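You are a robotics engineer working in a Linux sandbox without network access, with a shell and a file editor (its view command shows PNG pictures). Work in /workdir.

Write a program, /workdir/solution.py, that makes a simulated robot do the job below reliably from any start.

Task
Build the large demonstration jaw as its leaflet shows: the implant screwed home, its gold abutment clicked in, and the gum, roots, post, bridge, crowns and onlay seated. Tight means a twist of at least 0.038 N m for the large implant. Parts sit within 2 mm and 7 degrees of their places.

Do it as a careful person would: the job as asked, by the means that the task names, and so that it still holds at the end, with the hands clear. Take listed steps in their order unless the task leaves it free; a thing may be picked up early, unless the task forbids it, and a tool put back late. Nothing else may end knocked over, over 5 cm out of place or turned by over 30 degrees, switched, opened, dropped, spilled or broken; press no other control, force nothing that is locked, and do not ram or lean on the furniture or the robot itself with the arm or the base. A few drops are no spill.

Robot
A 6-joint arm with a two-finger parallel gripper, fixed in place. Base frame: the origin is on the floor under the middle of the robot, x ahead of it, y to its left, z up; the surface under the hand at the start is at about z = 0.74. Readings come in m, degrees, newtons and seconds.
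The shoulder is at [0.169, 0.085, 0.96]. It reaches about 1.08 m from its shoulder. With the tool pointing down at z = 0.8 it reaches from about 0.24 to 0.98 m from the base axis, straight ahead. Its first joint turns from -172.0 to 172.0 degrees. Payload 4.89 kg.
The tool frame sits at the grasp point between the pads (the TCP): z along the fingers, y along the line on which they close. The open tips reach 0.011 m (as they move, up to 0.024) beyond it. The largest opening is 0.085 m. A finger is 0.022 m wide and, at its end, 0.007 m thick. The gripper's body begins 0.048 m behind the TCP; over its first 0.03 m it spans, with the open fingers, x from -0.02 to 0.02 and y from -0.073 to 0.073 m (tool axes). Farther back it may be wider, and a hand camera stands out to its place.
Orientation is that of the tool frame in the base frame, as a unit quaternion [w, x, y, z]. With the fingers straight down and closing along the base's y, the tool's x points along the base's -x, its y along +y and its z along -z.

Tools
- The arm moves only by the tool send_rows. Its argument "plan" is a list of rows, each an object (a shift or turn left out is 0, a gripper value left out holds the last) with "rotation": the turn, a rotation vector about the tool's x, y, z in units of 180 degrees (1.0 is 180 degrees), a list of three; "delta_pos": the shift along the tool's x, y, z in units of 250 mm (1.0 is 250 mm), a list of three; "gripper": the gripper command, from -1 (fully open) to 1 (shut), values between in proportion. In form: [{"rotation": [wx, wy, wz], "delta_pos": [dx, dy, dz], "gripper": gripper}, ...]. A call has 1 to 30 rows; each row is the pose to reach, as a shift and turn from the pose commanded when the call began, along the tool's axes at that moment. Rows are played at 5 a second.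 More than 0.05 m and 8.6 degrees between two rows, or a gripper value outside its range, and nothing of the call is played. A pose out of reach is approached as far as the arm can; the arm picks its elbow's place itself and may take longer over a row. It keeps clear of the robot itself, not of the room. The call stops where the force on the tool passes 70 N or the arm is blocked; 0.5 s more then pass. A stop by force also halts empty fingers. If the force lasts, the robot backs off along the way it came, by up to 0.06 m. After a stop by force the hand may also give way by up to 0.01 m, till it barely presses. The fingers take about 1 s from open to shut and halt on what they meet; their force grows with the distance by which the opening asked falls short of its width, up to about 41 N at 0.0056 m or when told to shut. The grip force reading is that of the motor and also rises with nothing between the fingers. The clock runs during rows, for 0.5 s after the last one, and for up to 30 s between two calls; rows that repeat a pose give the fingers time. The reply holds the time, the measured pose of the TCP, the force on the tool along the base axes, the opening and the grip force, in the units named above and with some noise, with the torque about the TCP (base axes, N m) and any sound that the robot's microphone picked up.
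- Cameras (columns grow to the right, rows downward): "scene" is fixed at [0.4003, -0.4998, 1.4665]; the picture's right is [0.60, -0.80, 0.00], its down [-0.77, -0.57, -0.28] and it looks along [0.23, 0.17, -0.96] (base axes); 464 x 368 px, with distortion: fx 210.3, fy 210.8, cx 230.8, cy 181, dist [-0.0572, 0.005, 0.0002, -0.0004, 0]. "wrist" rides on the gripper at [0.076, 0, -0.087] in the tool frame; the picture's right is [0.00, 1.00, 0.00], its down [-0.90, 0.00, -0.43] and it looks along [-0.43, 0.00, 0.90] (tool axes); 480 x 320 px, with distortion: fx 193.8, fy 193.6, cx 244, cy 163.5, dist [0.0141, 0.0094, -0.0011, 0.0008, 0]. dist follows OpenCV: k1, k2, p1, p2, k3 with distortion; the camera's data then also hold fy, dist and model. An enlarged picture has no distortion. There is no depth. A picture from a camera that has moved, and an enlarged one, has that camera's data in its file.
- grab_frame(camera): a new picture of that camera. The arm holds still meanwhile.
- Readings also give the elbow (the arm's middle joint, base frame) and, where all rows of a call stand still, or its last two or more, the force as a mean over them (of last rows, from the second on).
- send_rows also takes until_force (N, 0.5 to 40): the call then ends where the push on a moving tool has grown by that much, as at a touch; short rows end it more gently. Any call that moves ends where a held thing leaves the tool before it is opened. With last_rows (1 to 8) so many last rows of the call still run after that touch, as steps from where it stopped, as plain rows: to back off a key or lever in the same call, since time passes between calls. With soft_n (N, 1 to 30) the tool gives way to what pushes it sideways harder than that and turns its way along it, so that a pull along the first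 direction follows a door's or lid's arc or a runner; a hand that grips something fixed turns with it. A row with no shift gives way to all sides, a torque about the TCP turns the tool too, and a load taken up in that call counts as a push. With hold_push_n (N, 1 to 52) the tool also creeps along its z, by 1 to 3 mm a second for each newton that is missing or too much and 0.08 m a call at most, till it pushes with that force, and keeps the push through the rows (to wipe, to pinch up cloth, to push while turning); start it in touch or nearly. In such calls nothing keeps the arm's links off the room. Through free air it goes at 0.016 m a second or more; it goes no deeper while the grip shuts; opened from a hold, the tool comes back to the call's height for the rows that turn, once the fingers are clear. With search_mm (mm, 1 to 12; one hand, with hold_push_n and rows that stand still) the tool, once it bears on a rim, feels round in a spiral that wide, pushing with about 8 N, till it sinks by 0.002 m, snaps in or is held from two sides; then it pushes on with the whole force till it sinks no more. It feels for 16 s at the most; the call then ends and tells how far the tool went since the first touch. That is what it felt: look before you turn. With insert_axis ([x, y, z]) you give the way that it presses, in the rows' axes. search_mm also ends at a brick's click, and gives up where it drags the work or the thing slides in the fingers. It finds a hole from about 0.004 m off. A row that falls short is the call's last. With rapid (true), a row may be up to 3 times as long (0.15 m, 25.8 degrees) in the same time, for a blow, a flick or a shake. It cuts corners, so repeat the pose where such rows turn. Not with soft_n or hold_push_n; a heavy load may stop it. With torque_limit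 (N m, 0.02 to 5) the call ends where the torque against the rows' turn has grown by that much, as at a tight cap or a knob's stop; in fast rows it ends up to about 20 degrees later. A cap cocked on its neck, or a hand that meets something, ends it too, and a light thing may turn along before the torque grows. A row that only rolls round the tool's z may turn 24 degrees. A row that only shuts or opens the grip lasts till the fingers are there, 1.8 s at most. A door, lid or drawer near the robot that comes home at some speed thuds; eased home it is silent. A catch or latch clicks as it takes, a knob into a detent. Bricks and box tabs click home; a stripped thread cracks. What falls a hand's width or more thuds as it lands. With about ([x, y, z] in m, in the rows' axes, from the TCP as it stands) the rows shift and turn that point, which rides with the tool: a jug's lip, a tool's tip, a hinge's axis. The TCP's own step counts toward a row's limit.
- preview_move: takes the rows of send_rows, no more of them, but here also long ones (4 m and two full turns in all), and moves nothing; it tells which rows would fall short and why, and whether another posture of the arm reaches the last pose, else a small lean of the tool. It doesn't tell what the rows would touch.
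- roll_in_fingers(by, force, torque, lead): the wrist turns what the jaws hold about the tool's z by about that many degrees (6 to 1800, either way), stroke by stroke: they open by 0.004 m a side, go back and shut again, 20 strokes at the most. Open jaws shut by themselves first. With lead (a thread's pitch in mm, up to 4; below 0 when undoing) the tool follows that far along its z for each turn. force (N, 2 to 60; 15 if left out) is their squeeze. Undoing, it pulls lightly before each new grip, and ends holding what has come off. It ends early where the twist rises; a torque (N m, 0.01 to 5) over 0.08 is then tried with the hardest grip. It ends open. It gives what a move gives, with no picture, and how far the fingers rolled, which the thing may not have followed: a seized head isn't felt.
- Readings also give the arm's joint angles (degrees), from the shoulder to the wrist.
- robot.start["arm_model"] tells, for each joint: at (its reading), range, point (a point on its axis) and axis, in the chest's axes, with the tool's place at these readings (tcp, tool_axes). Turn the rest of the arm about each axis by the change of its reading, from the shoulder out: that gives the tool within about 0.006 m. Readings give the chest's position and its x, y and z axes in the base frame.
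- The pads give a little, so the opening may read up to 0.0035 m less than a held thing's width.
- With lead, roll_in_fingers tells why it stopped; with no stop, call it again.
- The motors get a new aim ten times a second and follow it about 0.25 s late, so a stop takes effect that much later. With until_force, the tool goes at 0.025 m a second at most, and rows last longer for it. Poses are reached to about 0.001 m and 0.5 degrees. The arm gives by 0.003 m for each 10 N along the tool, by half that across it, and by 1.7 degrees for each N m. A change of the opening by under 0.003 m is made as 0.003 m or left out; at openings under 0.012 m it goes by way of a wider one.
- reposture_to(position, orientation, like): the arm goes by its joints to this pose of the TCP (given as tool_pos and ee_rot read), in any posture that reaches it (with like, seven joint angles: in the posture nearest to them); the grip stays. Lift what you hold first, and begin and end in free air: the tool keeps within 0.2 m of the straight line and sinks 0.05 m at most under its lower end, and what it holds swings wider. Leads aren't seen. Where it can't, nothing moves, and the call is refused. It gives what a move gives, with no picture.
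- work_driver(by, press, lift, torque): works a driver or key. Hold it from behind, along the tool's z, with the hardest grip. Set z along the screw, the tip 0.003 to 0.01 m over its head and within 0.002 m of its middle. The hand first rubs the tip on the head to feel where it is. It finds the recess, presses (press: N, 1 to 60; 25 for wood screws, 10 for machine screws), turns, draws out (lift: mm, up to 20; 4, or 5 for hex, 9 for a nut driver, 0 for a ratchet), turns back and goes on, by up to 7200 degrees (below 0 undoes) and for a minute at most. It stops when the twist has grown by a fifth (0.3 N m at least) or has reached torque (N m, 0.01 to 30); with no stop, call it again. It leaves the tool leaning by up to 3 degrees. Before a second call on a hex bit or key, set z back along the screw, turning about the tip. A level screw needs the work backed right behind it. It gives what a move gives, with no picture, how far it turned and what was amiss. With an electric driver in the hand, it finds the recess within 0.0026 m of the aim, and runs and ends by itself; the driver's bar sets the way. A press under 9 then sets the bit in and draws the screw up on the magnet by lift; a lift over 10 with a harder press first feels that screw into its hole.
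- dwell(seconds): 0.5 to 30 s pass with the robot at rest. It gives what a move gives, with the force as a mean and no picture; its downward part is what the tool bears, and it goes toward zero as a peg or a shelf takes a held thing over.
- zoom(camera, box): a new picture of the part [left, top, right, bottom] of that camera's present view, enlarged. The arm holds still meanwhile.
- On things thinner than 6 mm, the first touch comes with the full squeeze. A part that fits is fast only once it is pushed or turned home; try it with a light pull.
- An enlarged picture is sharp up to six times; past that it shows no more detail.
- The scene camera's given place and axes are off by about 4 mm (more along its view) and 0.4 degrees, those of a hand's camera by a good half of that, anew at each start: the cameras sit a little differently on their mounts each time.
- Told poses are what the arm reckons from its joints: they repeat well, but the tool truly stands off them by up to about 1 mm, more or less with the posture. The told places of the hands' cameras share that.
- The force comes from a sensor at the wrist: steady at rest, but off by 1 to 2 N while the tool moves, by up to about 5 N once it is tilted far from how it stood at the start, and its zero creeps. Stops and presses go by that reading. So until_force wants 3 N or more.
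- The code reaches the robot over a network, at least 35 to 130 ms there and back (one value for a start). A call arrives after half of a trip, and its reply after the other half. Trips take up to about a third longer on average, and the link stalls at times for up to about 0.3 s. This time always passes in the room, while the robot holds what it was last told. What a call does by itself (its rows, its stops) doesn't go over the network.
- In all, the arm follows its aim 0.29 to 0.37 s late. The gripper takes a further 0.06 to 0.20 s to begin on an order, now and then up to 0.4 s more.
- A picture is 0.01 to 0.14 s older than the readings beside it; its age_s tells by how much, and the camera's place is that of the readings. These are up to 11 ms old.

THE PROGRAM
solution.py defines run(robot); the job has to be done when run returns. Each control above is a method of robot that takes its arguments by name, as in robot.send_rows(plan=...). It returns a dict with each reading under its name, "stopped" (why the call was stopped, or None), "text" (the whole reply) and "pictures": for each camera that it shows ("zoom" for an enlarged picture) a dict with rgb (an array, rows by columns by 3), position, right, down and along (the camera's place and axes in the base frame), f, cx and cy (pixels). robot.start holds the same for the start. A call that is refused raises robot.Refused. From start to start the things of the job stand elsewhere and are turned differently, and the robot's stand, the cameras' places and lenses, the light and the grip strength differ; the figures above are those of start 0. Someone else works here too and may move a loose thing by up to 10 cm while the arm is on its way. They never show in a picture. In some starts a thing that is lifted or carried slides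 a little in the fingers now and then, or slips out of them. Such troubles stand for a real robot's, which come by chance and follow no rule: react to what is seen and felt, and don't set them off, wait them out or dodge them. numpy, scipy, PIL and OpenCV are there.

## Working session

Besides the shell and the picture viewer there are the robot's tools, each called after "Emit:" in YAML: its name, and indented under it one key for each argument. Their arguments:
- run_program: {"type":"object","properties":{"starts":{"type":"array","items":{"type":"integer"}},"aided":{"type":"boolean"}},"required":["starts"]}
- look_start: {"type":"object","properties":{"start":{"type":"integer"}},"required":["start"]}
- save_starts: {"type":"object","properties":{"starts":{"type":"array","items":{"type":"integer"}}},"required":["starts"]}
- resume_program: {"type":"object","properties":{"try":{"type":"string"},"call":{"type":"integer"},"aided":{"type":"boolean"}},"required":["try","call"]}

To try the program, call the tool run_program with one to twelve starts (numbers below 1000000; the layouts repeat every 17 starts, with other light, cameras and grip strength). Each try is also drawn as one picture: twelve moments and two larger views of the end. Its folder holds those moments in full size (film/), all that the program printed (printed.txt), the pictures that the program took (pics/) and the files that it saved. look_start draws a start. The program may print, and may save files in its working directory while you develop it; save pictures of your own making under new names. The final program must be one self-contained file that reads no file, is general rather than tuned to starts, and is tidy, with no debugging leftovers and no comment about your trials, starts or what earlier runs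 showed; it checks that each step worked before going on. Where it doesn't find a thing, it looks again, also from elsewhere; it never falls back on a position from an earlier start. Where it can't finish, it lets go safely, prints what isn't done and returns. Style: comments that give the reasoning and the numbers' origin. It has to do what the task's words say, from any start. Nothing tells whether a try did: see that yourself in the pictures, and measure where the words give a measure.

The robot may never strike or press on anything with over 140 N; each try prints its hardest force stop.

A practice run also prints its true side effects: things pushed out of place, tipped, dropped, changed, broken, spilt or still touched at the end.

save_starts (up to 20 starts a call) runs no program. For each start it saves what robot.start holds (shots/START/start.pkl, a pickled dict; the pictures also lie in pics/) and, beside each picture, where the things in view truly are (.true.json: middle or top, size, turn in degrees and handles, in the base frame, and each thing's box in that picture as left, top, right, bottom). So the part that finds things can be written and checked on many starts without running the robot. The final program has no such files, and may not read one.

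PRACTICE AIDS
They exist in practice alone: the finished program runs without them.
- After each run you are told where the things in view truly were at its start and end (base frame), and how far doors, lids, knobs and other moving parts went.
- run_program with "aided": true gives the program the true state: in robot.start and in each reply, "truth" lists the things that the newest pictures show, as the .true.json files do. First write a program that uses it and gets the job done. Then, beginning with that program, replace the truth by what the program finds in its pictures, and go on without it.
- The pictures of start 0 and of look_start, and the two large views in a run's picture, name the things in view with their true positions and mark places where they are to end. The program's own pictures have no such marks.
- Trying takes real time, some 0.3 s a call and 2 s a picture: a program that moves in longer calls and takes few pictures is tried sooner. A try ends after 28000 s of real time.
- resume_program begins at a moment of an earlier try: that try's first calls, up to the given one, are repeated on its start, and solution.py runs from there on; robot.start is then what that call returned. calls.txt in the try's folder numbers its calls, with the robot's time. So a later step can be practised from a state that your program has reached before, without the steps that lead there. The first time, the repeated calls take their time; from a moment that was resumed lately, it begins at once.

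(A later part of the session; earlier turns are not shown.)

```bash
cd /workdir/dev; cat bench.py plan.py
```

```text
TABLE = 0.74  # the task's rough height of the table, until a touch has measured it


class Bench:
    """What is known of the things on the table: how it is found out, and how the hand moves among them."""

    def __init__(self, robot):
        self.robot, self.arm = robot, Arm(robot)
        self.eye = Eye(robot, self.arm)
        self.parts, self.block, self.rack = kit(), Part("block", BLOCK), Part("rack", RACK)
        self.gum = self.parts[1]
        self.table = None
        self.held = self.grip = None  # the part in the hand, and its pose in the tool frame

    def bodies(self, but=None):
        """All that is known to stand on the table."""
        return [part.body for part in [self.block, self.rack] + self.parts
                if part.pose is not None and part is not but and part is not self.held]

    def screens(self, but=None):
        """What may hide things from the camera. The loose gum is low and full of holes, so it doesn't count."""
        bodies = [body for body in self.bodies(but) if self.gum.seated or body[0] is not GUM]
        return bodies + [(part.shape, self.arm.pose @ self.grip) for part in [self.held] if part not in (None, but)]

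    def looks(self, part):
        """The part's shape; for the block, together with what sits in it."""
        inside = [other for other in self.parts if other.seated and part is self.block]
        return part.shape.joined([(other.shape, inv(part.pose) @ other.pose) for other in inside]) if inside else part.shape

    def missing(self):
        return [part for part in self.parts if part.pose is None and part is not self.gum]

    def seat_of(self, part):
        return self.block.pose @ part.seat

    def move_block(self, pose):
        for part in self.parts:
            if part.seated:
                part.pose = pose @ inv(self.block.pose) @ part.pose
        self.block.pose = pose

    # Moving

    def ceiling(self):
        """The level to stay over in free air: 20 mm beside and 12 mm over everything, and everywhere over the
        tallest loose part (59 mm), since one may have been put anywhere."""
        return np.maximum(self.table.floor(self.bodies(), 10), self.table.level + 0.06) + 0.012

    def lift_needed(self, T, ceiling, opening=None):
        """By how much the hand at T, with what it holds, lies under the ceiling."""
        if opening is None:
            opening = self.arm.opening
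        points = hand_cloud(*[5 * round(opening / MM / 5)] * 2)[::3]
        if self.held:
            points = np.vstack([points, place(self.grip, self.held.shape.points)])
        return max(0.0, -self.table.gap(ceiling, place(T, points)))

    def go(self, T, opening=None):
        """To T, crossing at the lowest free level. With no map yet, that is over the leaflet (265 mm)."""
        if self.table is None:
            crossing = self.arm.crossing(T, TABLE + 0.3)
        else:
            ceiling, level = self.ceiling(), 0.0
            for _ in range(5):
                crossing = self.arm.crossing(T, level)
                lifts = [max(self.lift_needed(pose, ceiling, width) for width in (None, opening)) for pose in crossing]
                if max(lifts) < MM:
                    break
                level = max(pose[2, 3] + lift for pose, lift in zip(crossing, lifts) if lift > 0) + MM
        # The fingers stay as they are until they have risen clear.
        if opening is not None and crossing[0][2, 3] > self.arm.aim[2, 3] + 0.01:
            self.arm.follow(crossing[:1])
        self.arm.follow(crossing + [T], opening)

    def over(self, T, opening=None):
        """The pose in free air over T, drawn in towards the robot if it is out of reach."""
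        raised = shifted(T, UP * max(0.02, self.lift_needed(T, self.ceiling(), opening)))
        poses = (shifted(raised, -by * outward(T[:3, 3])) for by in np.arange(0, 0.05, 0.005))
        return next((pose for pose in poses if self.arm.solve(pose) is not None), raised)

    def rise(self):
        self.arm.follow([self.over(self.arm.aim)])

    def stand(self, point, offset, R):
        """Go to a free pose that has the point at about this offset in the tool frame, or a little farther, with
        the tool turned as near to R as the arm's reach allows. Returns whether there is one."""
        ceiling = None if self.table is None else self.ceiling()
        for lean, turn in product(range(0, 37, 6), (0, 25, -25)):
            Q = rot(np.cross(outward(point), UP), lean) @ rot(UP, turn) @ R
            T = frame(point - Q @ offset, Q)
            lift = max(0, TABLE + 0.29 - T[2, 3]) if ceiling is None else self.lift_needed(T, ceiling, OPEN)
            T = shifted(T, UP * lift)
            angles = self.arm.solve(T)
            if angles is not None and lift < 0.1 and (ceiling is None or self.table.gap(ceiling, self.arm.links(angles)) > 0):
                self.go(T, OPEN)
                return True
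        return False

    # Looking over the whole table

    def sweep(self, block):
        """Pictures from 0.39 m up, of all the table within 0.3 m of the block and on to beyond the label feeder.
        Each is of a half of the rows that the fingers leave free."""
        block, views = away_from_robot(block), []
        R = block[:3, :3] @ rot(UP, 90) @ DOWN
        width, rows = self.eye.whole.size[0], self.eye.whole.size[1] / 2
        for row, y in enumerate((-0.2, -0.04, 0.12)):
            for x in (-0.44, -0.22, 0, 0.22)[::-1 if row % 2 else 1]:
                if self.stand(place(block, [x, y, 0]), np.array([0.076, 0, 0.3]), R):
                    views += [self.eye.take([left, 6, left + width / 2, rows + 6]) for left in (4, width / 2)]
        return views

    def guesses(self):
        """Where the scene camera suggests that the block is: the best are where the rack and the gum are near."""
        size = self.robot.start["pictures"]["scene"]["rgb"].shape
        scene = View(self.robot.zoom(camera="scene", box=[0, 0, size[1], size[0]])["pictures"]["zoom"])
        centre = scene.on_level(scene.size / 2, TABLE)
        blocks, *others = [find_bar(shape, [scene], centre, 0.8, 3 * MM) for shape in (BLOCK, RACK, GUM)]
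        scored = [(score + sum(max([s for s, T in found if np.linalg.norm((T - pose)[:3, 3]) < 0.25], default=0)
                               for found in others), pose) for score, pose in blocks]
        return [pose for _, pose in sorted(scored, key=first, reverse=True) if np.linalg.norm(pose[:2, 3]) < 0.95]

    def find_block(self):
        """Returns the pictures of a sweep that showed the block."""
        tried = []
        for turn in (40, -80, None):
            for guess in self.guesses():
                if all(np.linalg.norm(guess[:3, 3] - point) > 0.2 for point in tried):
                    tried.append(guess[:3, 3])
                    views = self.sweep(guess)
                    if self.locate(self.block, views, guess[:3, 3], (10, 10, 8, 0.01, 0.01, 5)):
                        return views
            if turn:  # the arm may have hidden it
                self.go(frame(R=rot(UP, turn)) @ self.arm.aim)
        raise Trouble("the block was not found")

    def locate(self, bar, views, centre, spread=(10, 10, 0.01, 0.01, 0.01, 5)):
        """Find the block, the rack or the gum in a sweep's pictures, around this point and at its level."""
        shape, others = self.looks(bar), [body for body in self.bodies(bar) if bar is not self.block]
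        scored = []
        for _, pose in find_bar(bar.shape, views, centre, 0.36):
            near = facing(views, pose[:3, 3], 6)
            for turn in (0, 180):
                T = fit(shape, pose @ frame(R=rot(UP, turn)), near, others, spread, (6, 4) + REACHES)
                scored.append((support(shape, T, near, others, 0.8), T))
        score, pose = max(scored, key=first, default=(0, None))
        if score < (0.4 if bar is self.gum else 0.25):
            return False
        if bar is self.block:
            self.move_block(pose)
        bar.pose = pose
        return True

    def calibrate(self, sweep):
        """The camera sits some mm off its told place. Views of the block from three sides and two distances show
        by how much, all but its height, which would pass for the table's: a light touch on the block gives that."""
        views, R = facing(sweep, self.block.middle), self.block.pose[:3, :3]
        for turn, side in ((0, 0.03), (90, 0.076), (90, 0), (180, 0.03)):
            if self.stand(self.block.pose[:3, 3], np.array([side, 0, 0.14]), R @ rot(UP, turn) @ DOWN):
                views.append(self.eye.take_of(*self.block.body, 0.015))
        pose = fit(*self.block.body, views, (), (10, 10, 8, 0.01, 0.01, 10), (6, 4, 3), count=300)
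        self.block.pose, self.eye.mount = fit(BLOCK, pose, views, (), LEVEL, (6, 4) + REACHES, mount=np.eye(4), count=300)
        if min(support(*self.block.body, [view]) for view in views) < 0.25:
            raise Trouble("the block has moved")
        # There is no socket at x = 6 mm, under the bridge's middle tooth.
        pose = self.block.pose
        top = frame(place(pose, [0.006, 0, 0.052 + tip_reach(0)]), self.arm.aim[:3, :3])
        self.go(shifted(top, UP * 0.03), 0)
        touched = self.arm.feel(shifted(top, -UP * 0.015), 3)
        pose = shifted(pose, UP * (self.arm.pose[2, 3] - top[2, 3]))
        self.arm.follow([shifted(top, UP * 0.06)])
        self.glance(self.block)
        if not touched:
            raise Trouble("the block's top was not felt")
        self.block.pose, self.eye.mount = fit(BLOCK, pose, views, (), LEVEL, (6, 4) + REACHES, mount=np.eye(4), count=300)
        for view in sweep:
            view.set_mount(self.eye.mount)

    def survey(self):
        """Find everything afresh."""
        if self.table is None:
            views = self.find_block()
            self.table = Table(views, self.block.pose)
            self.table.forget([self.block.body])
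            try:
                self.calibrate(views)
            except Trouble:
                self.table = None
                raise
        else:
            views = self.sweep(self.block.pose)
            if not self.locate(self.block, views, self.block.pose[:3, 3]):
                raise Trouble("the block was not found")
        for part in self.parts:
            if not part.seated:
                part.pose = None
        self.rack.pose, centre = None, self.block.pose[:3, 3]
        self.locate(self.rack, views, centre)
        # Off the table, the gum can only be on the block or across the rack.
        if not self.gum.seated and not self.locate(self.gum, views, centre):
            any(self.locate(self.gum, views, centre + UP * height, (10, 10, 15, 15, 15, 10)) for height in (0.055, 0.036, 0.02))
        self.table = Table(views, self.block.pose)
        self.find_parts(views)
        self.table.forget(self.bodies())

    def find_parts(self, views):
        """First the likely places, then, for what is still missing, every way of lying at ever more places."""
        def at(spots, rests, height=0.0):
            return [(*search(part, rests(part), spot + UP * height, facing(views, spot + UP * 0.015), self.screens()), part)
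                    for spot in spots for part in self.missing()]

        homes = [(part, self.rack.pose @ part.slot) for part in self.missing()
                 if part.slot is not None and self.rack.pose is not None]
        homes += [(part, shifted(self.seat_of(part), UP * rise)) for part in self.missing() if part.brought
                  for rise in {0, part.catch}]
        found = []
        for part, pose in homes:
            near = facing(views, pose[:3, 3])
            pose = fit(part.shape, pose, near, self.screens(), (2, 2, 1.5, 2, 2, 3))
            found.append((support(part.shape, pose, near, self.screens(), 0.6), pose, part))
        self.assign(found, 0.4)
        # All stand upright as a rule, but the implant, which can't stand on its tip.
        found += at(self.table.spots(self.bodies()), lambda part: [part.rests[part is self.parts[0]]])
        self.assign(found, 0.45)
        if self.missing():
            found += at(self.table.spots(self.bodies()), lambda part: part.rests[1:] + part.leanings)
            self.assign(found, 0.45)
        for bar in (self.gum, self.rack, self.block):
            if self.missing() and bar.pose is not None:
                low, high = bar.shape.low, bar.shape.high
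                spots = place(bar.pose, [[x, y, 0] for x in np.arange(low[0] + 0.01, high[0], 0.035) for y in (-0.018, 0.018)])
                found += at(spots, lambda part: part.rests, bar.shape.points[-1, 2])
                if bar is self.gum:
                    found += at(spots, lambda part: part.leanings)
                self.assign(found, 0.45)
        self.assign(found, 0.3)

    def assign(self, found, least):
        """Give the parts the best of these (support, pose, part) that don't overlap. The surest goes first: the one
        that matches far better there than anywhere else, and is large, since a small part can match a piece of a
        large one."""
        while True:
            taken = [place(part.pose, part.shape.cloud) for part in self.parts
                     if part.pose is not None and part is not self.gum]
            choices = []
            for part in self.missing():
                free = [(score, pose) for score, pose, whose in found if whose is part and score > 0 and all(
                    np.linalg.norm(points - place(pose, part.shape.middle), axis=-1).min() > 0.01
                    for points in taken + part.not_at)]
                score, pose = max(free, key=first, default=(0, None))
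                if score >= least:
                    elsewhere = max([0.3] + [other for other, T in free
                                             if np.linalg.norm(place(T - pose, part.shape.middle)) > 0.015])
                    choices.append(((2 * score - elsewhere) * part.shape.radius ** 0.5, pose, part))
            if not choices:
                return
            _, pose, part = max(choices, key=first)
            part.pose, part.guessed = pose, True

    # Looking closely

    def close_views(self, part, offsets=((0.076, 0), (0.04, 0.09), (-0.03, 0))):
        """Pictures from straight above, from its side and from its end."""
        end = part.pose[:3, 0] if abs(part.pose[2, 2]) > 0.7 else part.pose[:3, 2]
        heading = np.degrees(np.arctan2(end[1], end[0]))
        choices = [rot(UP, heading + turn) @ DOWN for turn in (0, 180)]
        R, views = min(choices, key=lambda R: angle_of(R.T @ self.arm.aim[:3, :3])), []
        for x, y in offsets:
            if any(self.stand(part.middle, np.array([x, y, 0.06]), Q) for Q in (R, rot(UP, 180) @ R)):
                views.append(self.eye.take_of(*part.body, 0.012))
        return views

    def inspect(self, part):
        """Measure a part's pose from near by. Those that aren't quite the same both ways round are tried both ways.
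        A poor match is searched for within 20 mm, since it may have rolled or been nudged."""
        views, others = self.close_views(part), self.screens(part)

        def measured(pose):
            poses = [pose] + [pose @ twist(np.r_[0, 0, 0, 0, 0, np.pi], part.shape.middle)] * (part.twins == 1)
            return [refit(part.shape, T, views, others, {RESTING: 0, FREE: 0.05}, reaches=(4,) + REACHES) for T in poses]

        found = measured(part.pose)
        if max(found, key=first)[0] < 0.55:
            spot = part.middle * [1, 1, 0]
            score, pose = search(part, [shifted(part.pose, -spot)], spot, views, others)
            found += measured(pose) if score else []
        score, pose = max(found, key=first)
        if score < 0.42:
            part.lose()
            raise Trouble(f"the {part.name} is not where it was thought to be")
        part.pose = part.like(pose, part.pose)

    def glance(self, part):
        """A last look from where the hand is: whether the part is still there, and just where as seen from here."""
        shape, views, others = self.looks(part), [self.eye.take_of(*part.body)], self.screens(part)
        if len(outline(shape, part.pose, views[0], others)[0]) < 40:
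            return
        score, pose = refit(shape, part.pose, views, others, {(1, 1, 0.01, 0.01, 0.01, 2): 0})
        if score < 0.25:
            raise Trouble(f"the {part.name} has moved")
        if part is self.block:
            self.move_block(pose)
        part.pose = pose


class Grasp(NamedTuple):
    tool: np.ndarray  # the tool's pose in the part's frame
    width: float  # of the part between the pads
    opening: float  # of the fingers on their way down


def grasps(part, pose, level):
    """Ways to take hold of a part at this pose, the best first. The pads close along a level line on two opposite
    sides, and the tool may lean about that line."""
    axis, middle = pose[:3, 2], part.shape.middle
    standing, hold = abs(axis[2]) > 0.95, place(pose, [middle[0], middle[1], part.grip])
    if standing:
        turns = (0, 180, 90, 270) + ((30, 210, 150, 330, 60, 240, 120, 300) if part.twins == ROUND else ())
        lines = [(rot(axis, turn) @ pose[:3, 1], hold) for turn in turns]
    else:
        across = unit(np.cross(axis, UP))
        lines = [(side * across, point) for point in (hold, place(pose, middle)) for side in (1, -1)]
        if abs(axis[2]) < 0.15:  # end to end, where there is no room at its sides
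            lines += [(np.cross(across, side * UP), place(pose, middle)) for side in (1, -1)]
    cloud = place(pose, part.shape.cloud)
    for lean, (y, hold), higher in product((0, 12, -12, 24, -24, 35, -35, 45, -45, 55, -55), lines, (0, 0.0015, 0.003)):
        if higher and hold[2] - level < 0.02:
            continue
        hold = hold + UP * higher  # out of the way of the rack's or the gum's top
        z = rot(y, lean) @ (-axis if axis[2] > 0.95 else -UP)
        z = unit(z - y * (y @ z))
        R = np.c_[np.cross(y, z), y, z]
        # The pads' lowest corner goes this far under the hold, but stays 2 mm over the table. The hold then lies
        # in the middle of the level line across the pad, whose half width is 11 mm.
        sin, cos = abs(R[2, 0]) + 1e-9, -R[2, 2]
        depth = min((part.depth if standing else 0.006) * cos + 0.011 * sin, hold[2] - level - 0.002)
        if depth < 0.0022:
            continue
        aside = max(0.0, 0.011 - depth / (2 * sin))
        tips = hold + R @ [aside * np.sign(R[2, 0]), 0, (depth - (0.011 - aside) * sin) / cos]
        local = (cloud - tips) @ R
        gripped = local[(np.abs(local[:, 0]) < 0.011) & (local[:, 2] < 0), 1]
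        centre, width = (gripped.max() + gripped.min()) / 2, np.ptp(gripped)
        passed = 2 * np.abs(local[(np.abs(local[:, 0]) < 0.014) & (local[:, 2] < 0.002), 1] - centre).max()
        for spare in (0.013, 0.007):
            if passed + spare < OPEN:
                tool = inv(pose) @ frame(tips + R @ [0, centre, -tip_reach(width)], R)
                yield Grasp(tool, width, passed + spare)


class Planner:
    """Chooses the next move of a part. A part goes into the jaw only with the tool upright and closing across the
    jaw, where the fingers pass its neighbours. If it can't be taken so, it is first stood in the rack or put
    on a free spot of the table."""

    def __init__(self, bench, part, margin):
        self.arm, self.table, self.part, self.rack = bench.arm, bench.table, part, bench.rack.pose
        self.block = bench.block.pose
        self.floor = self.table.floor(bench.bodies(part), margin)
        self.room = self.table.distances((self.floor > self.table.level + MM) | ~self.table.top)
        # Spots near the block are best; the flat card at the table's end is a last resort.
        spots = self.table.peaks(np.minimum(self.room, 0.07 + self.room / 100), 0.04, 0)
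        self.spots = sorted((spot for spot in spots if 0.4 < np.linalg.norm(spot[:2]) < 0.88), key=lambda spot:
                            np.linalg.norm(spot - self.block[:3, 3]) + 0.3 * self.table.card[self.table.cells(spot)])

    def rise_needed(self, pose, grasp):
        """How far over this pose the part must stay for the hand to keep 1.2 mm clear; infinite out of reach."""
        T = pose @ grasp.tool
        if abs(T[2, 1]) > 0.32 or T[2, 2] > -0.55:
            return np.inf
        hand = hand_cloud(round(grasp.width / MM), round(grasp.opening / MM))
        rise = 0.0012 - self.table.gap(self.floor, place(T, hand))
        if rise > 0.02:
            return np.inf
        angles = self.arm.solve(shifted(T, UP * 0.06))
        if angles is None or self.table.gap(self.floor, self.arm.links(angles)) < 0.07:
            return np.inf
        return max(rise, 0.0)

    def seat_for(self, grasp):
        """The seat, turned as this grasp needs it, or None."""
        for seat in self.part.twins_of(self.block @ self.part.seat):
            T = seat @ grasp.tool
            if T[2, 2] < -0.999 and abs(T[:3, 1] @ self.block[:3, 1]) > 0.999:
                if self.arm.solve(shifted(T, UP * 0.06)) is not None:
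                    return seat
        return None

    def stations(self, moves):
        """Where the part may be put down, and from how high, with so many moves to go."""
        part, slots = self.part, []
        if moves == 2 and part.slot is not None and self.rack is not None:
            slot = self.rack @ part.slot
            if self.floor[self.table.cells(slot[:3, 3])] < self.rack[2, 3] + RACK.high[2] + 0.002:
                slots = [(pose, part.drop) for pose in part.twins_of(slot, 2)]
        rests = part.rests[1:] if moves > 2 else [] if slots else part.rests[:1]
        poses = (frame(spot, self.block[:3, :3] @ rot(UP, heading)) @ rest
                 for spot in self.spots for rest in rests for heading in (0, 180, 90, 270, 45, 135, 225, 315))
        free = (pose for pose in poses if self.room[self.table.cells(place(pose, part.shape.points))].min() > 0.012)
        return slots + [(pose, 0.001) for pose in islice(free, 32 * len(rests))]

    def move(self, pose, moves):
        """The first (grasp, target, rise) of a way to the seat in so many moves, or None."""
        stations, dead = self.stations(moves) if moves > 1 else [], set()
        for grasp in grasps(self.part, pose, self.table.level):
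            if moves == 1:
                seat = self.seat_for(grasp)
                if seat is not None and (pose is self.part.pose and self.part.near(seat) or self.rise_needed(pose, grasp) == 0):
                    return grasp, seat, 0.0
            elif self.rise_needed(pose, grasp) == 0:
                for number, (station, drop) in enumerate(stations):
                    rise = np.inf if number in dead else self.rise_needed(station, grasp)
                    if rise <= drop:
                        if self.move(station, moves - 1):
                            return grasp, station, rise
                        dead.add(number)
        return None


def next_move(bench, part, aside=False):
    """Few moves are better than many, but a margin (in cells of 2 mm) is better than none, and it grows
    each time that the fingers have met something. Also returns whether the target is the seat."""
    for moves, margin in ((1, 2), (1, 1), (2, 2), (1, 0), (2, 1), (3, 2), (2, 0), (3, 0)):
        move = not (aside and moves == 1) and Planner(bench, part, margin + part.bumps).move(part.pose, moves)
        if move:
            return *move, moves == 1
    return None
```

```bash
cd /workdir/dev; cat job.py dbg.py rep.sh ed.py
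```

```text
class Builder(Bench):
    """Takes the parts to their seats, one after the other."""

    def __init__(self, robot):
        super().__init__(robot)
        self.implant, self.abutment = self.parts[0], self.parts[7]

    def build(self):
        # Those of the last four that were set before a neighbour are looked at once more.
        for part in self.parts + self.parts[-4:-1]:
            self.install(part)

    def install(self, part):
        """Look at the part and move it, until it is seen to sit in its place."""
        part.seated, stale, troubles = False, False, 0
        for _ in range(16):
            try:
                if stale or part.pose is None:
                    self.survey()
                    stale = False
                if part.pose is None:
                    part.not_at = []
                    raise Trouble("it was not found")
                self.inspect(part)
                if part.brought and not self.in_place(part) and part.near(self.seat_of(part)):
                    self.glance(self.block)  # it may have shifted as the part went in
                if self.in_place(part):
                    part.seated = True
                    return
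                self.advance(part)
            except (Trouble, self.robot.Refused) as trouble:
                print(f"{part.name}: {trouble}")
                self.let_go()
                stale, troubles = True, troubles + 1
                if troubles == 7:
                    break
        raise Trouble(f"the {part.name} could not be seated")

    def in_place(self, part):
        """A little inside the 2 mm and 7 degrees that are allowed."""
        shift, angle = part.off(self.seat_of(part))
        return part.fast and np.linalg.norm(shift) < 0.0018 and angle < 6

    def neighbours(self, part, within):
        """The loose parts so near to this one as seen from above, the nearest first."""
        tree = cKDTree(place(part.pose, part.shape.cloud)[:, :2])
        gaps = [(tree.query(place(other.pose, other.shape.cloud)[::3, :2])[0].min(), other) for other in self.parts
                if other.pose is not None and other not in (part, self.gum) and not other.brought]
        return [other for gap, other in sorted(gaps, key=first) if gap < within]

    def advance(self, wanted):
        """One move towards the seat: of the part itself, or else of a loose one that lies on it or is in the way of
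        the fingers, or in the way of such a one."""
        queue = (wanted is self.gum and self.neighbours(wanted, 0.003)) or [wanted]
        for part in queue:
            if part is not wanted:
                self.inspect(part)
            move = next_move(self, part, aside=part is not wanted)
            if move:
                break
            queue += [other for other in self.neighbours(part, 0.045) if other not in queue]
        else:
            wanted.lose()
            raise Trouble("there is no way to take hold of it")
        grasp, target, rise, final = move
        self.take_hold(part, grasp)
        if final:
            self.seat(part, target)
        else:
            self.lift()
            self.put(target, rise)

    # The hand's steps

    def descend(self, T):
        """Feel the way down to T, the last 60 mm straight down. Returns whether something was met first."""
        above = shifted(T, UP * np.clip(self.arm.aim[2, 3] - T[2, 3], 0, 0.06))
        return self.arm.feel(above) or self.arm.feel(T)

    def take_hold(self, part, grasp):
        self.go(self.over(part.pose @ grasp.tool, grasp.opening), grasp.opening)
        self.glance(part)
        T = part.pose @ grasp.tool
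        if self.descend(T) and np.linalg.norm((self.arm.pose - T)[:3, 3]) > 0.0015:
            part.bumps += 1
            raise Trouble(f"the fingers met something beside the {part.name}")
        self.arm.set_opening(0)
        # The pads give by up to 3.5 mm.
        if not -0.0045 < self.arm.opening - grasp.width < 0.0015:
            self.arm.set_opening(grasp.opening)
            raise Trouble(f"the fingers did not close on the {part.name}")
        part.guessed, part.not_at, part.bumps = False, [], 0
        # The pads centre it between them; along them it stays where it was.
        self.held, self.grip = part, shifted(inv(grasp.tool), (inv(self.arm.pose) @ T)[:3, 3] * [1, 0, 1])

    def lift(self):
        """Straight up out of a hole, and on into free air."""
        free = self.over(self.arm.aim)
        stuck = self.arm.feel(shifted(self.arm.aim, UP * min(free[2, 3] - self.arm.aim[2, 3], 0.06)), 5)
        self.check_hold()
        if stuck:
            self.release()
            raise Trouble("it is stuck")
        self.arm.follow([free])

    def check_hold(self):
        """Every part is over 10 mm wide."""
        if self.arm.opening < 0.006:
            self.held.pose = self.held = None
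            raise Trouble("it slipped out of the fingers")

    def measure_grip(self):
        """How the part sits in the fingers. It may have slid along the pads, or turned about the line between them."""
        self.check_hold()
        view = self.eye.take_of(self.held.shape, self.arm.pose @ self.grip)
        pose = self.arm.pose @ self.grip
        spreads = {(0.7, 0.3, 0.4, 0.5, 2, 0.7): 0, (0.5, 0.3, 4, 0.5, 2, 0.7): 0.03, (3, 0.3, 4, 0.5, 12, 0.7): 0.12}
        _, found = refit(self.held.shape, pose, [view], (), spreads, axes=self.arm.pose[:3, :3])
        self.grip = inv(self.arm.pose) @ self.held.like(found, pose)

    def bring(self, target, bar):
        """Carry the part over its target, and measure it and the block or rack afresh. Returns the target as it
        then is. The gum would hide the block, so the look is from 70 mm beside it."""
        if bar is not None:
            aside = target[:3, 1] * (0.07 if self.held is self.gum else 0)
            self.go(self.over(shifted(target, aside) @ inv(self.grip)))
            on_bar = inv(bar.pose) @ target
            self.glance(bar)
            target = bar.pose @ on_bar
        if bar is None or self.held is self.gum:
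            self.go(self.over(target @ inv(self.grip)))
        self.measure_grip()
        return target

    def height_over(self, target):
        return (self.arm.pose @ self.grip - target)[2, 3]

    def lower(self, target, short, slack=0.002):
        """Lower the part until it bears, or to so far short of the target. Returns whether it got there. If it lands
        on a rim it is tried beside that, in steps of the holes' play; feeling round under load would drag the light
        block or rack along."""
        for x, y in ((0, 0), (1.3, 0), (-1.3, 0), (0, 1.3), (0, -1.3), (2.6, 0), (-2.6, 0)):
            T = shifted(target, UP * (short or -0.002)) @ inv(self.grip) @ frame([x * MM, y * MM, 0])
            self.descend(T)
            if self.height_over(target) > short + slack:
                self.arm.feel(T, 9)
            self.check_hold()
            if self.height_over(target) <= short + slack:
                return True
            self.arm.line(shifted(self.arm.aim, UP * 0.005))
        return False

    def release(self):
        part, self.held = self.held, None
        part.pose = self.arm.pose @ self.grip
        self.arm.set_opening(min(self.arm.opening + 0.01, OPEN))
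        self.rise()

    def put(self, target, rise=0.0):
        """Stand the part in the rack or on the table."""
        part = self.held
        target = self.bring(target, self.rack if self.in_rack(part, target) else None)
        if not self.lower(target, rise, 0.003):
            raise Trouble(f"the {part.name} could not be put down")
        self.release()
        part.pose = target

    def in_rack(self, part, pose):
        if part.slot is None or self.rack.pose is None:
            return False
        return np.linalg.norm((self.rack.pose @ part.slot - pose)[:3, 3]) < 0.008

    def seat(self, part, target):
        if not (part.catch and part.near(target)):
            self.lift()
            for _ in range(3):
                target = self.bring(target, self.block)
                part.brought = True
                # A root is let go a little early: the fingertips stay 1.5 mm over the gum.
                tips = place(target @ inv(self.grip), UP * tip_reach(self.arm.opening))[2]
                short = max(0, self.gum.pose[2, 3] + GUM.high[2] + 0.0015 - tips) if self.gum.seated else 0
                if self.lower(target, short, 0.002 + part.catch):
                    break
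                self.lift()
            else:
                raise Trouble("it did not go in")
        if part is self.implant:
            self.screw()
        if part is self.abutment:
            self.click(target)
        part.fast = True
        self.release()
        part.pose = target

    def screw(self):
        """The thread has three turns of 2 mm. Rolling lets go a few degrees short of the stop, so the hand then
        turns on until the twist is 0.07 N m, well over the 0.038 asked for, and 6 degrees more. That can't strip
        the thread: the pads slip first."""
        for degrees in (1200, 200, 200, 200):
            reply = self.arm.read(self.robot.roll_in_fingers(by=degrees, lead=2, torque=0.06, force=35))
            self.arm.aim = self.arm.pose
            if reply["stopped"]:
                self.arm.follow([self.arm.aim @ frame(R=rot(UP, min(0, 120 - self.arm.angles[5])))])
                self.arm.set_opening(0)
                if self.arm.play([self.arm.aim @ frame(R=rot(UP, turn)) for turn in range(1, 31)], torque_limit=0.07):
                    self.arm.play([self.arm.aim @ frame(R=rot(UP, turn)) for turn in (2, 4, 6, 6)])
                    return
        self.release()
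        raise Trouble("it did not become tight")

    def click(self, target):
        """Push ever harder until the snap is heard. The arm gives by 0.3 mm a newton, so it aims that much deeper."""
        for force in (12, 20, 28, 36, 44, 52):
            if force <= 40:
                deeper = shifted(target, -UP * (0.006 + force * 0.0003))
                self.arm.line(deeper @ inv(self.grip), step=0.004, rest=1, until_force=force)
            else:
                self.arm.play([self.arm.aim] * 15, hold_push_n=force)
            heard = "snap" in self.arm.reply["text"]
            self.arm.relax()
            if heard:
                return
        raise Trouble("it did not click in")

    def let_go(self):
        """Leave the hand empty and in free air. What it holds goes back where it came from."""
        part = self.held
        try:
            if part is not None:
                self.check_hold()
                self.lift()
                self.put(part.pose)
        except (Trouble, self.robot.Refused):
            if self.held is not None:
                self.release()
        if self.table is not None:
            self.rise()


def run(robot):
    builder = Builder(robot)
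    try:
        builder.build()
    except (Trouble, robot.Refused) as trouble:
        print(f"Stopped: {trouble}. Not done:", ", ".join(part.name for part in builder.parts if not part.seated))
    else:
        print("The jaw is built.")
    builder.let_go()


# ---- development logging ----
import pickle, time, traceback
np.set_printoptions(precision=1, suppress=True, linewidth=200)
NAMES={'implant':'large implant','gum':'gum strip','canine root':'hollow canine root','post':'core post','abutment':'implant abutment','bridge':'large bridge','pointed crown':'large pointed crown','implant crown':'large implant crown','onlay':'molar onlay','block':'demonstration jaw block','rack':'root rack'}
class D: truth={}; calls=0; n=0; b=None; ctx=''; t=0
class Proxy:
    def __init__(s,r): s.r=r; s.start=r.start; s.Refused=r.Refused; s.note(r.start)
    def note(s,r):
        for t in r.get('truth') or []:
            o=D.truth.get(t['name'])
            if o and np.linalg.norm(np.subtract(o['centre'],t['centre']))>.012 and not (D.b and D.b.held and NAMES.get(D.b.held.name,D.b.held.name)==t['name']) and t['name']!=getattr(D,'last',None): print('   ## MOVED',t['name'],np.subtract(t['centre'],o['centre'])*1000,'tilt',t.get('tilt'),'call',D.calls)
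            D.truth[t['name']]=t
    def __getattr__(s,n):
        def f(**k):
            r=getattr(s.r,n)(**k); D.calls+=1; s.note(r); D.t=r.get('time_s',D.t)
            if 'tool_pos' in r: D.file.write('%d %s %s %s %s F %s M %s w %.1f %s\n'%(D.calls,n,len(k.get('plan',[])),{a:b for a,b in k.items() if a!='plan'},np.array(r['tool_pos'])*1000,r['ft_force'],r['moment'],r['grip_width']*1000,(r['stopped'] or '')[:40]))
            h=[l for l in r['text'].split('\n') if l.startswith('heard')]
            if h or (r['stopped'] and 'until_force' not in k) or 'search_mm' in k: print('   ##',D.calls,n,r['stopped'],h,[l for l in r['text'].split('\n') if 'search' in l or 'felt' in l or 'first touch' in l])
            if D.b and D.b.held: D.last=NAMES.get(D.b.held.name,D.b.held.name)
            return r
        return f
def rv(T): return np.degrees(Rotation.from_matrix(T[:3,:3]).as_rotvec())
def vs_truth(p,pose):
    t=D.truth.get(NAMES.get(p.name,p.name))
    if not t: return ''
    return 'err %s yaw %.0f tilt %s/%.0f'%((place(pose,p.shape.middle)-t['centre'])*1000,wrap(yaw_of(pose)-t['yaw']),t.get('tilt'),angle_between(pose[:3,2],UP))
_refit=refit
def refit(shape,pose,views,others,spreads,**o):
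    poses=[fit(shape,pose,views,others,s,**o) for s in spreads]; sc=[support(shape,T,views,others) for T in poses]
    D.scores.append('/'.join('%.0f'%(100*x) for x in sc)); D.views=views; D.others=others
    r=_refit(shape,pose,views,others,spreads,**o); D.fits.append((shape,r[1],r[0])); return r
def dump(tag,name):
    if not D.fits: return
    shape,pose,_=max(D.fits,key=lambda f:f[2]); ims=[]
    for v in D.views:
        im=np.uint8(np.clip(v.rgb[...,::-1]*1.3,0,255)).copy()
        for u in outline(shape,pose,v,D.others,110)[1]: cv2.circle(im,tuple((u*8).astype(int)),7,(255,255,0),-1,cv2.LINE_AA,3)
        ims.append(im)
    D.n+=1; cv2.imwrite('v%03d_%s_%s.jpg'%(D.n,tag,name.replace(' ','_')),np.hstack(ims))
    D.log.append((D.n,tag,name,[(cv2.imencode('.png',v.rgb)[1],v.told,v.pose,v.f,v.centre,v.blockers[0][1],D.b.arm.opening) for v in D.views],pose,{p.name:(p.pose,p.seated) for p in D.b.parts+[D.b.block,D.b.rack]},dict(D.truth)))
def hook(name,after):
    old=getattr(Builder,name)
    def new(s,*a,**k):
        D.scores=[]; D.fits=[]; before=(s.grip,a[0].pose if a and isinstance(a[0],Part) else None,s.held); r=None
        try: r=old(s,*a,**k); return r
        finally:
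            try: after(s,before,r,*a)
            except Exception: traceback.print_exc()
    setattr(Builder,name,new)
def a_inspect(s,b,r,p):
    if p.pose is None: print(' inspect',p.name,D.scores,'LOST')
    else:
        sh,an=p.off(s.seat_of(p)); print(' inspect',p.name,D.scores,'seat %s %.1f'%(sh*1000,an) if np.linalg.norm(sh)<.02 else place(inv(s.block.pose),p.middle)*1000,vs_truth(p,p.pose),'call',D.calls)
    dump('inspect',p.name)
def a_glance(s,b,r,p):
    print('  glance',p.name,D.scores,(place(p.pose,p.shape.middle)-place(b[1],p.shape.middle))*1000,'%.2f'%angle_of(inv(p.pose)@b[1])); dump('glance',p.name)
def a_grip(s,b,r):
    if s.held: print('  in hand',D.scores,(place(s.grip,s.held.shape.middle)-place(b[0],s.held.shape.middle))*1000,rv(s.grip@inv(b[0])),vs_truth(s.held,s.arm.pose@s.grip)); dump('held',s.held.name)
def a_hold(s,b,r,p,g): print('  hold %.1f of %.1f lean %.0f'%(s.arm.opening*1000,g.width*1000,angle_between(s.arm.pose[:3,2],-UP)),'call',D.calls)
def a_lower(s,b,r,t,short,*a): print('  lower',r,place(inv(t),(s.arm.pose@s.grip)[:3,3])*1000,'short %.1f'%(short*1000),s.arm.force,'call',D.calls)
def a_survey(s,b,r):
    print('survey',D.calls,'mount',s.eye.mount[:3,3]*1000,[(p.name,'MISSING' if p.pose is None else vs_truth(p,p.pose)) for p in s.parts+[s.block,s.rack] if p.pose is None or (NAMES.get(p.name,p.name) in D.truth and np.linalg.norm((p.middle-D.truth[NAMES.get(p.name,p.name)]['centre'])[:2])>.006)])
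def a_install(s,b,r,p):
    print('==',p.name,p.seated,'call',D.calls,'t %.0f'%D.t,'real %.0f'%(time.time()-D.t0))
def a_click(s,b,r,t): print('   click %.1f'%(s.height_over(t)*1000))
for n,f in dict(inspect=a_inspect,glance=a_glance,measure_grip=a_grip,take_hold=a_hold,lower=a_lower,survey=a_survey,install=a_install,click=a_click).items(): hook(n,f)
_next=next_move
def next_move(b,p,aside=False):
    t0=time.process_time(); m=_next(b,p,aside)
    if not m or not m[3]:
        print('  plan',p.name,m and (place(inv(b.block.pose),m[1][:3,3])*1000,'%.0f'%angle_between(m[1][:3,2],UP)),'%.0fs'%(time.process_time()-t0))
        t=copy(b.table); t.views=t.masks=None; D.k=getattr(D,'k',0)+1
        if not m: pickle.dump((t.__dict__,{q.name:(q.pose,q.seated) for q in b.parts+[b.block,b.rack]},p.name),open('noplan%d.pkl'%D.k,'wb'))
    return m
_init=Builder.__init__
def init(s,robot): _init(s,robot); D.b=s
Builder.__init__=init
def summary():
    T=D.truth; b=T.get(NAMES['block'])
    if b:
        B=frame([*b['centre'][:2],.7405],rot(UP,b['yaw']))
        for p in D.b.parts:
            t=T.get(NAMES.get(p.name,p.name))
            if t: print('END',p.name,(place(inv(B),t['centre'])-place(p.seat,p.shape.middle))*1000,wrap(t['yaw']-b['yaw']),t['tilt'])
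_run=run
def run(robot):
    D.t0=time.time(); D.file=open('replies.txt','w',buffering=1); D.log=[]; D.truth={}; D.calls=D.n=0; D.b=None
    try: _run(Proxy(robot))
    except Exception: traceback.print_exc(); print(traceback.format_exc())
    summary()
    pickle.dump(D.log,open('log.pkl','wb'))
    print(' '*3000)
#!/bin/bash
# short report of runs/NNN_*
for d in /workdir/runs/$1_*; do echo "--- $(basename $d) $(grep -c . $d/calls.txt) calls $(grep '^==' $d/printed.txt | tail -1)"; grep -E "^ *## |^[a-zA-Z]|Error|False|LOST" $d/printed.txt | grep -v -E "^END|twist at the wrist|torque grew|^==|^survey [0-9]+ mount \[[^]]*\] \[\]|heard: snap" | cut -c1-${2:-200} | head -${3:-14}; done
def sub(f,a,b):
    f='/workdir/dev/'+f; s=open(f).read(); assert s.count(a)==1,(f,a,s.count(a)); open(f,'w').write(s.replace(a,b))
def cut(f,a,b,new):
    f='/workdir/dev/'+f; s=open(f).read(); i=s.index(a); j=s.index(b,i) if b else len(s); open(f,'w').write(s[:i]+new+s[j:])
```

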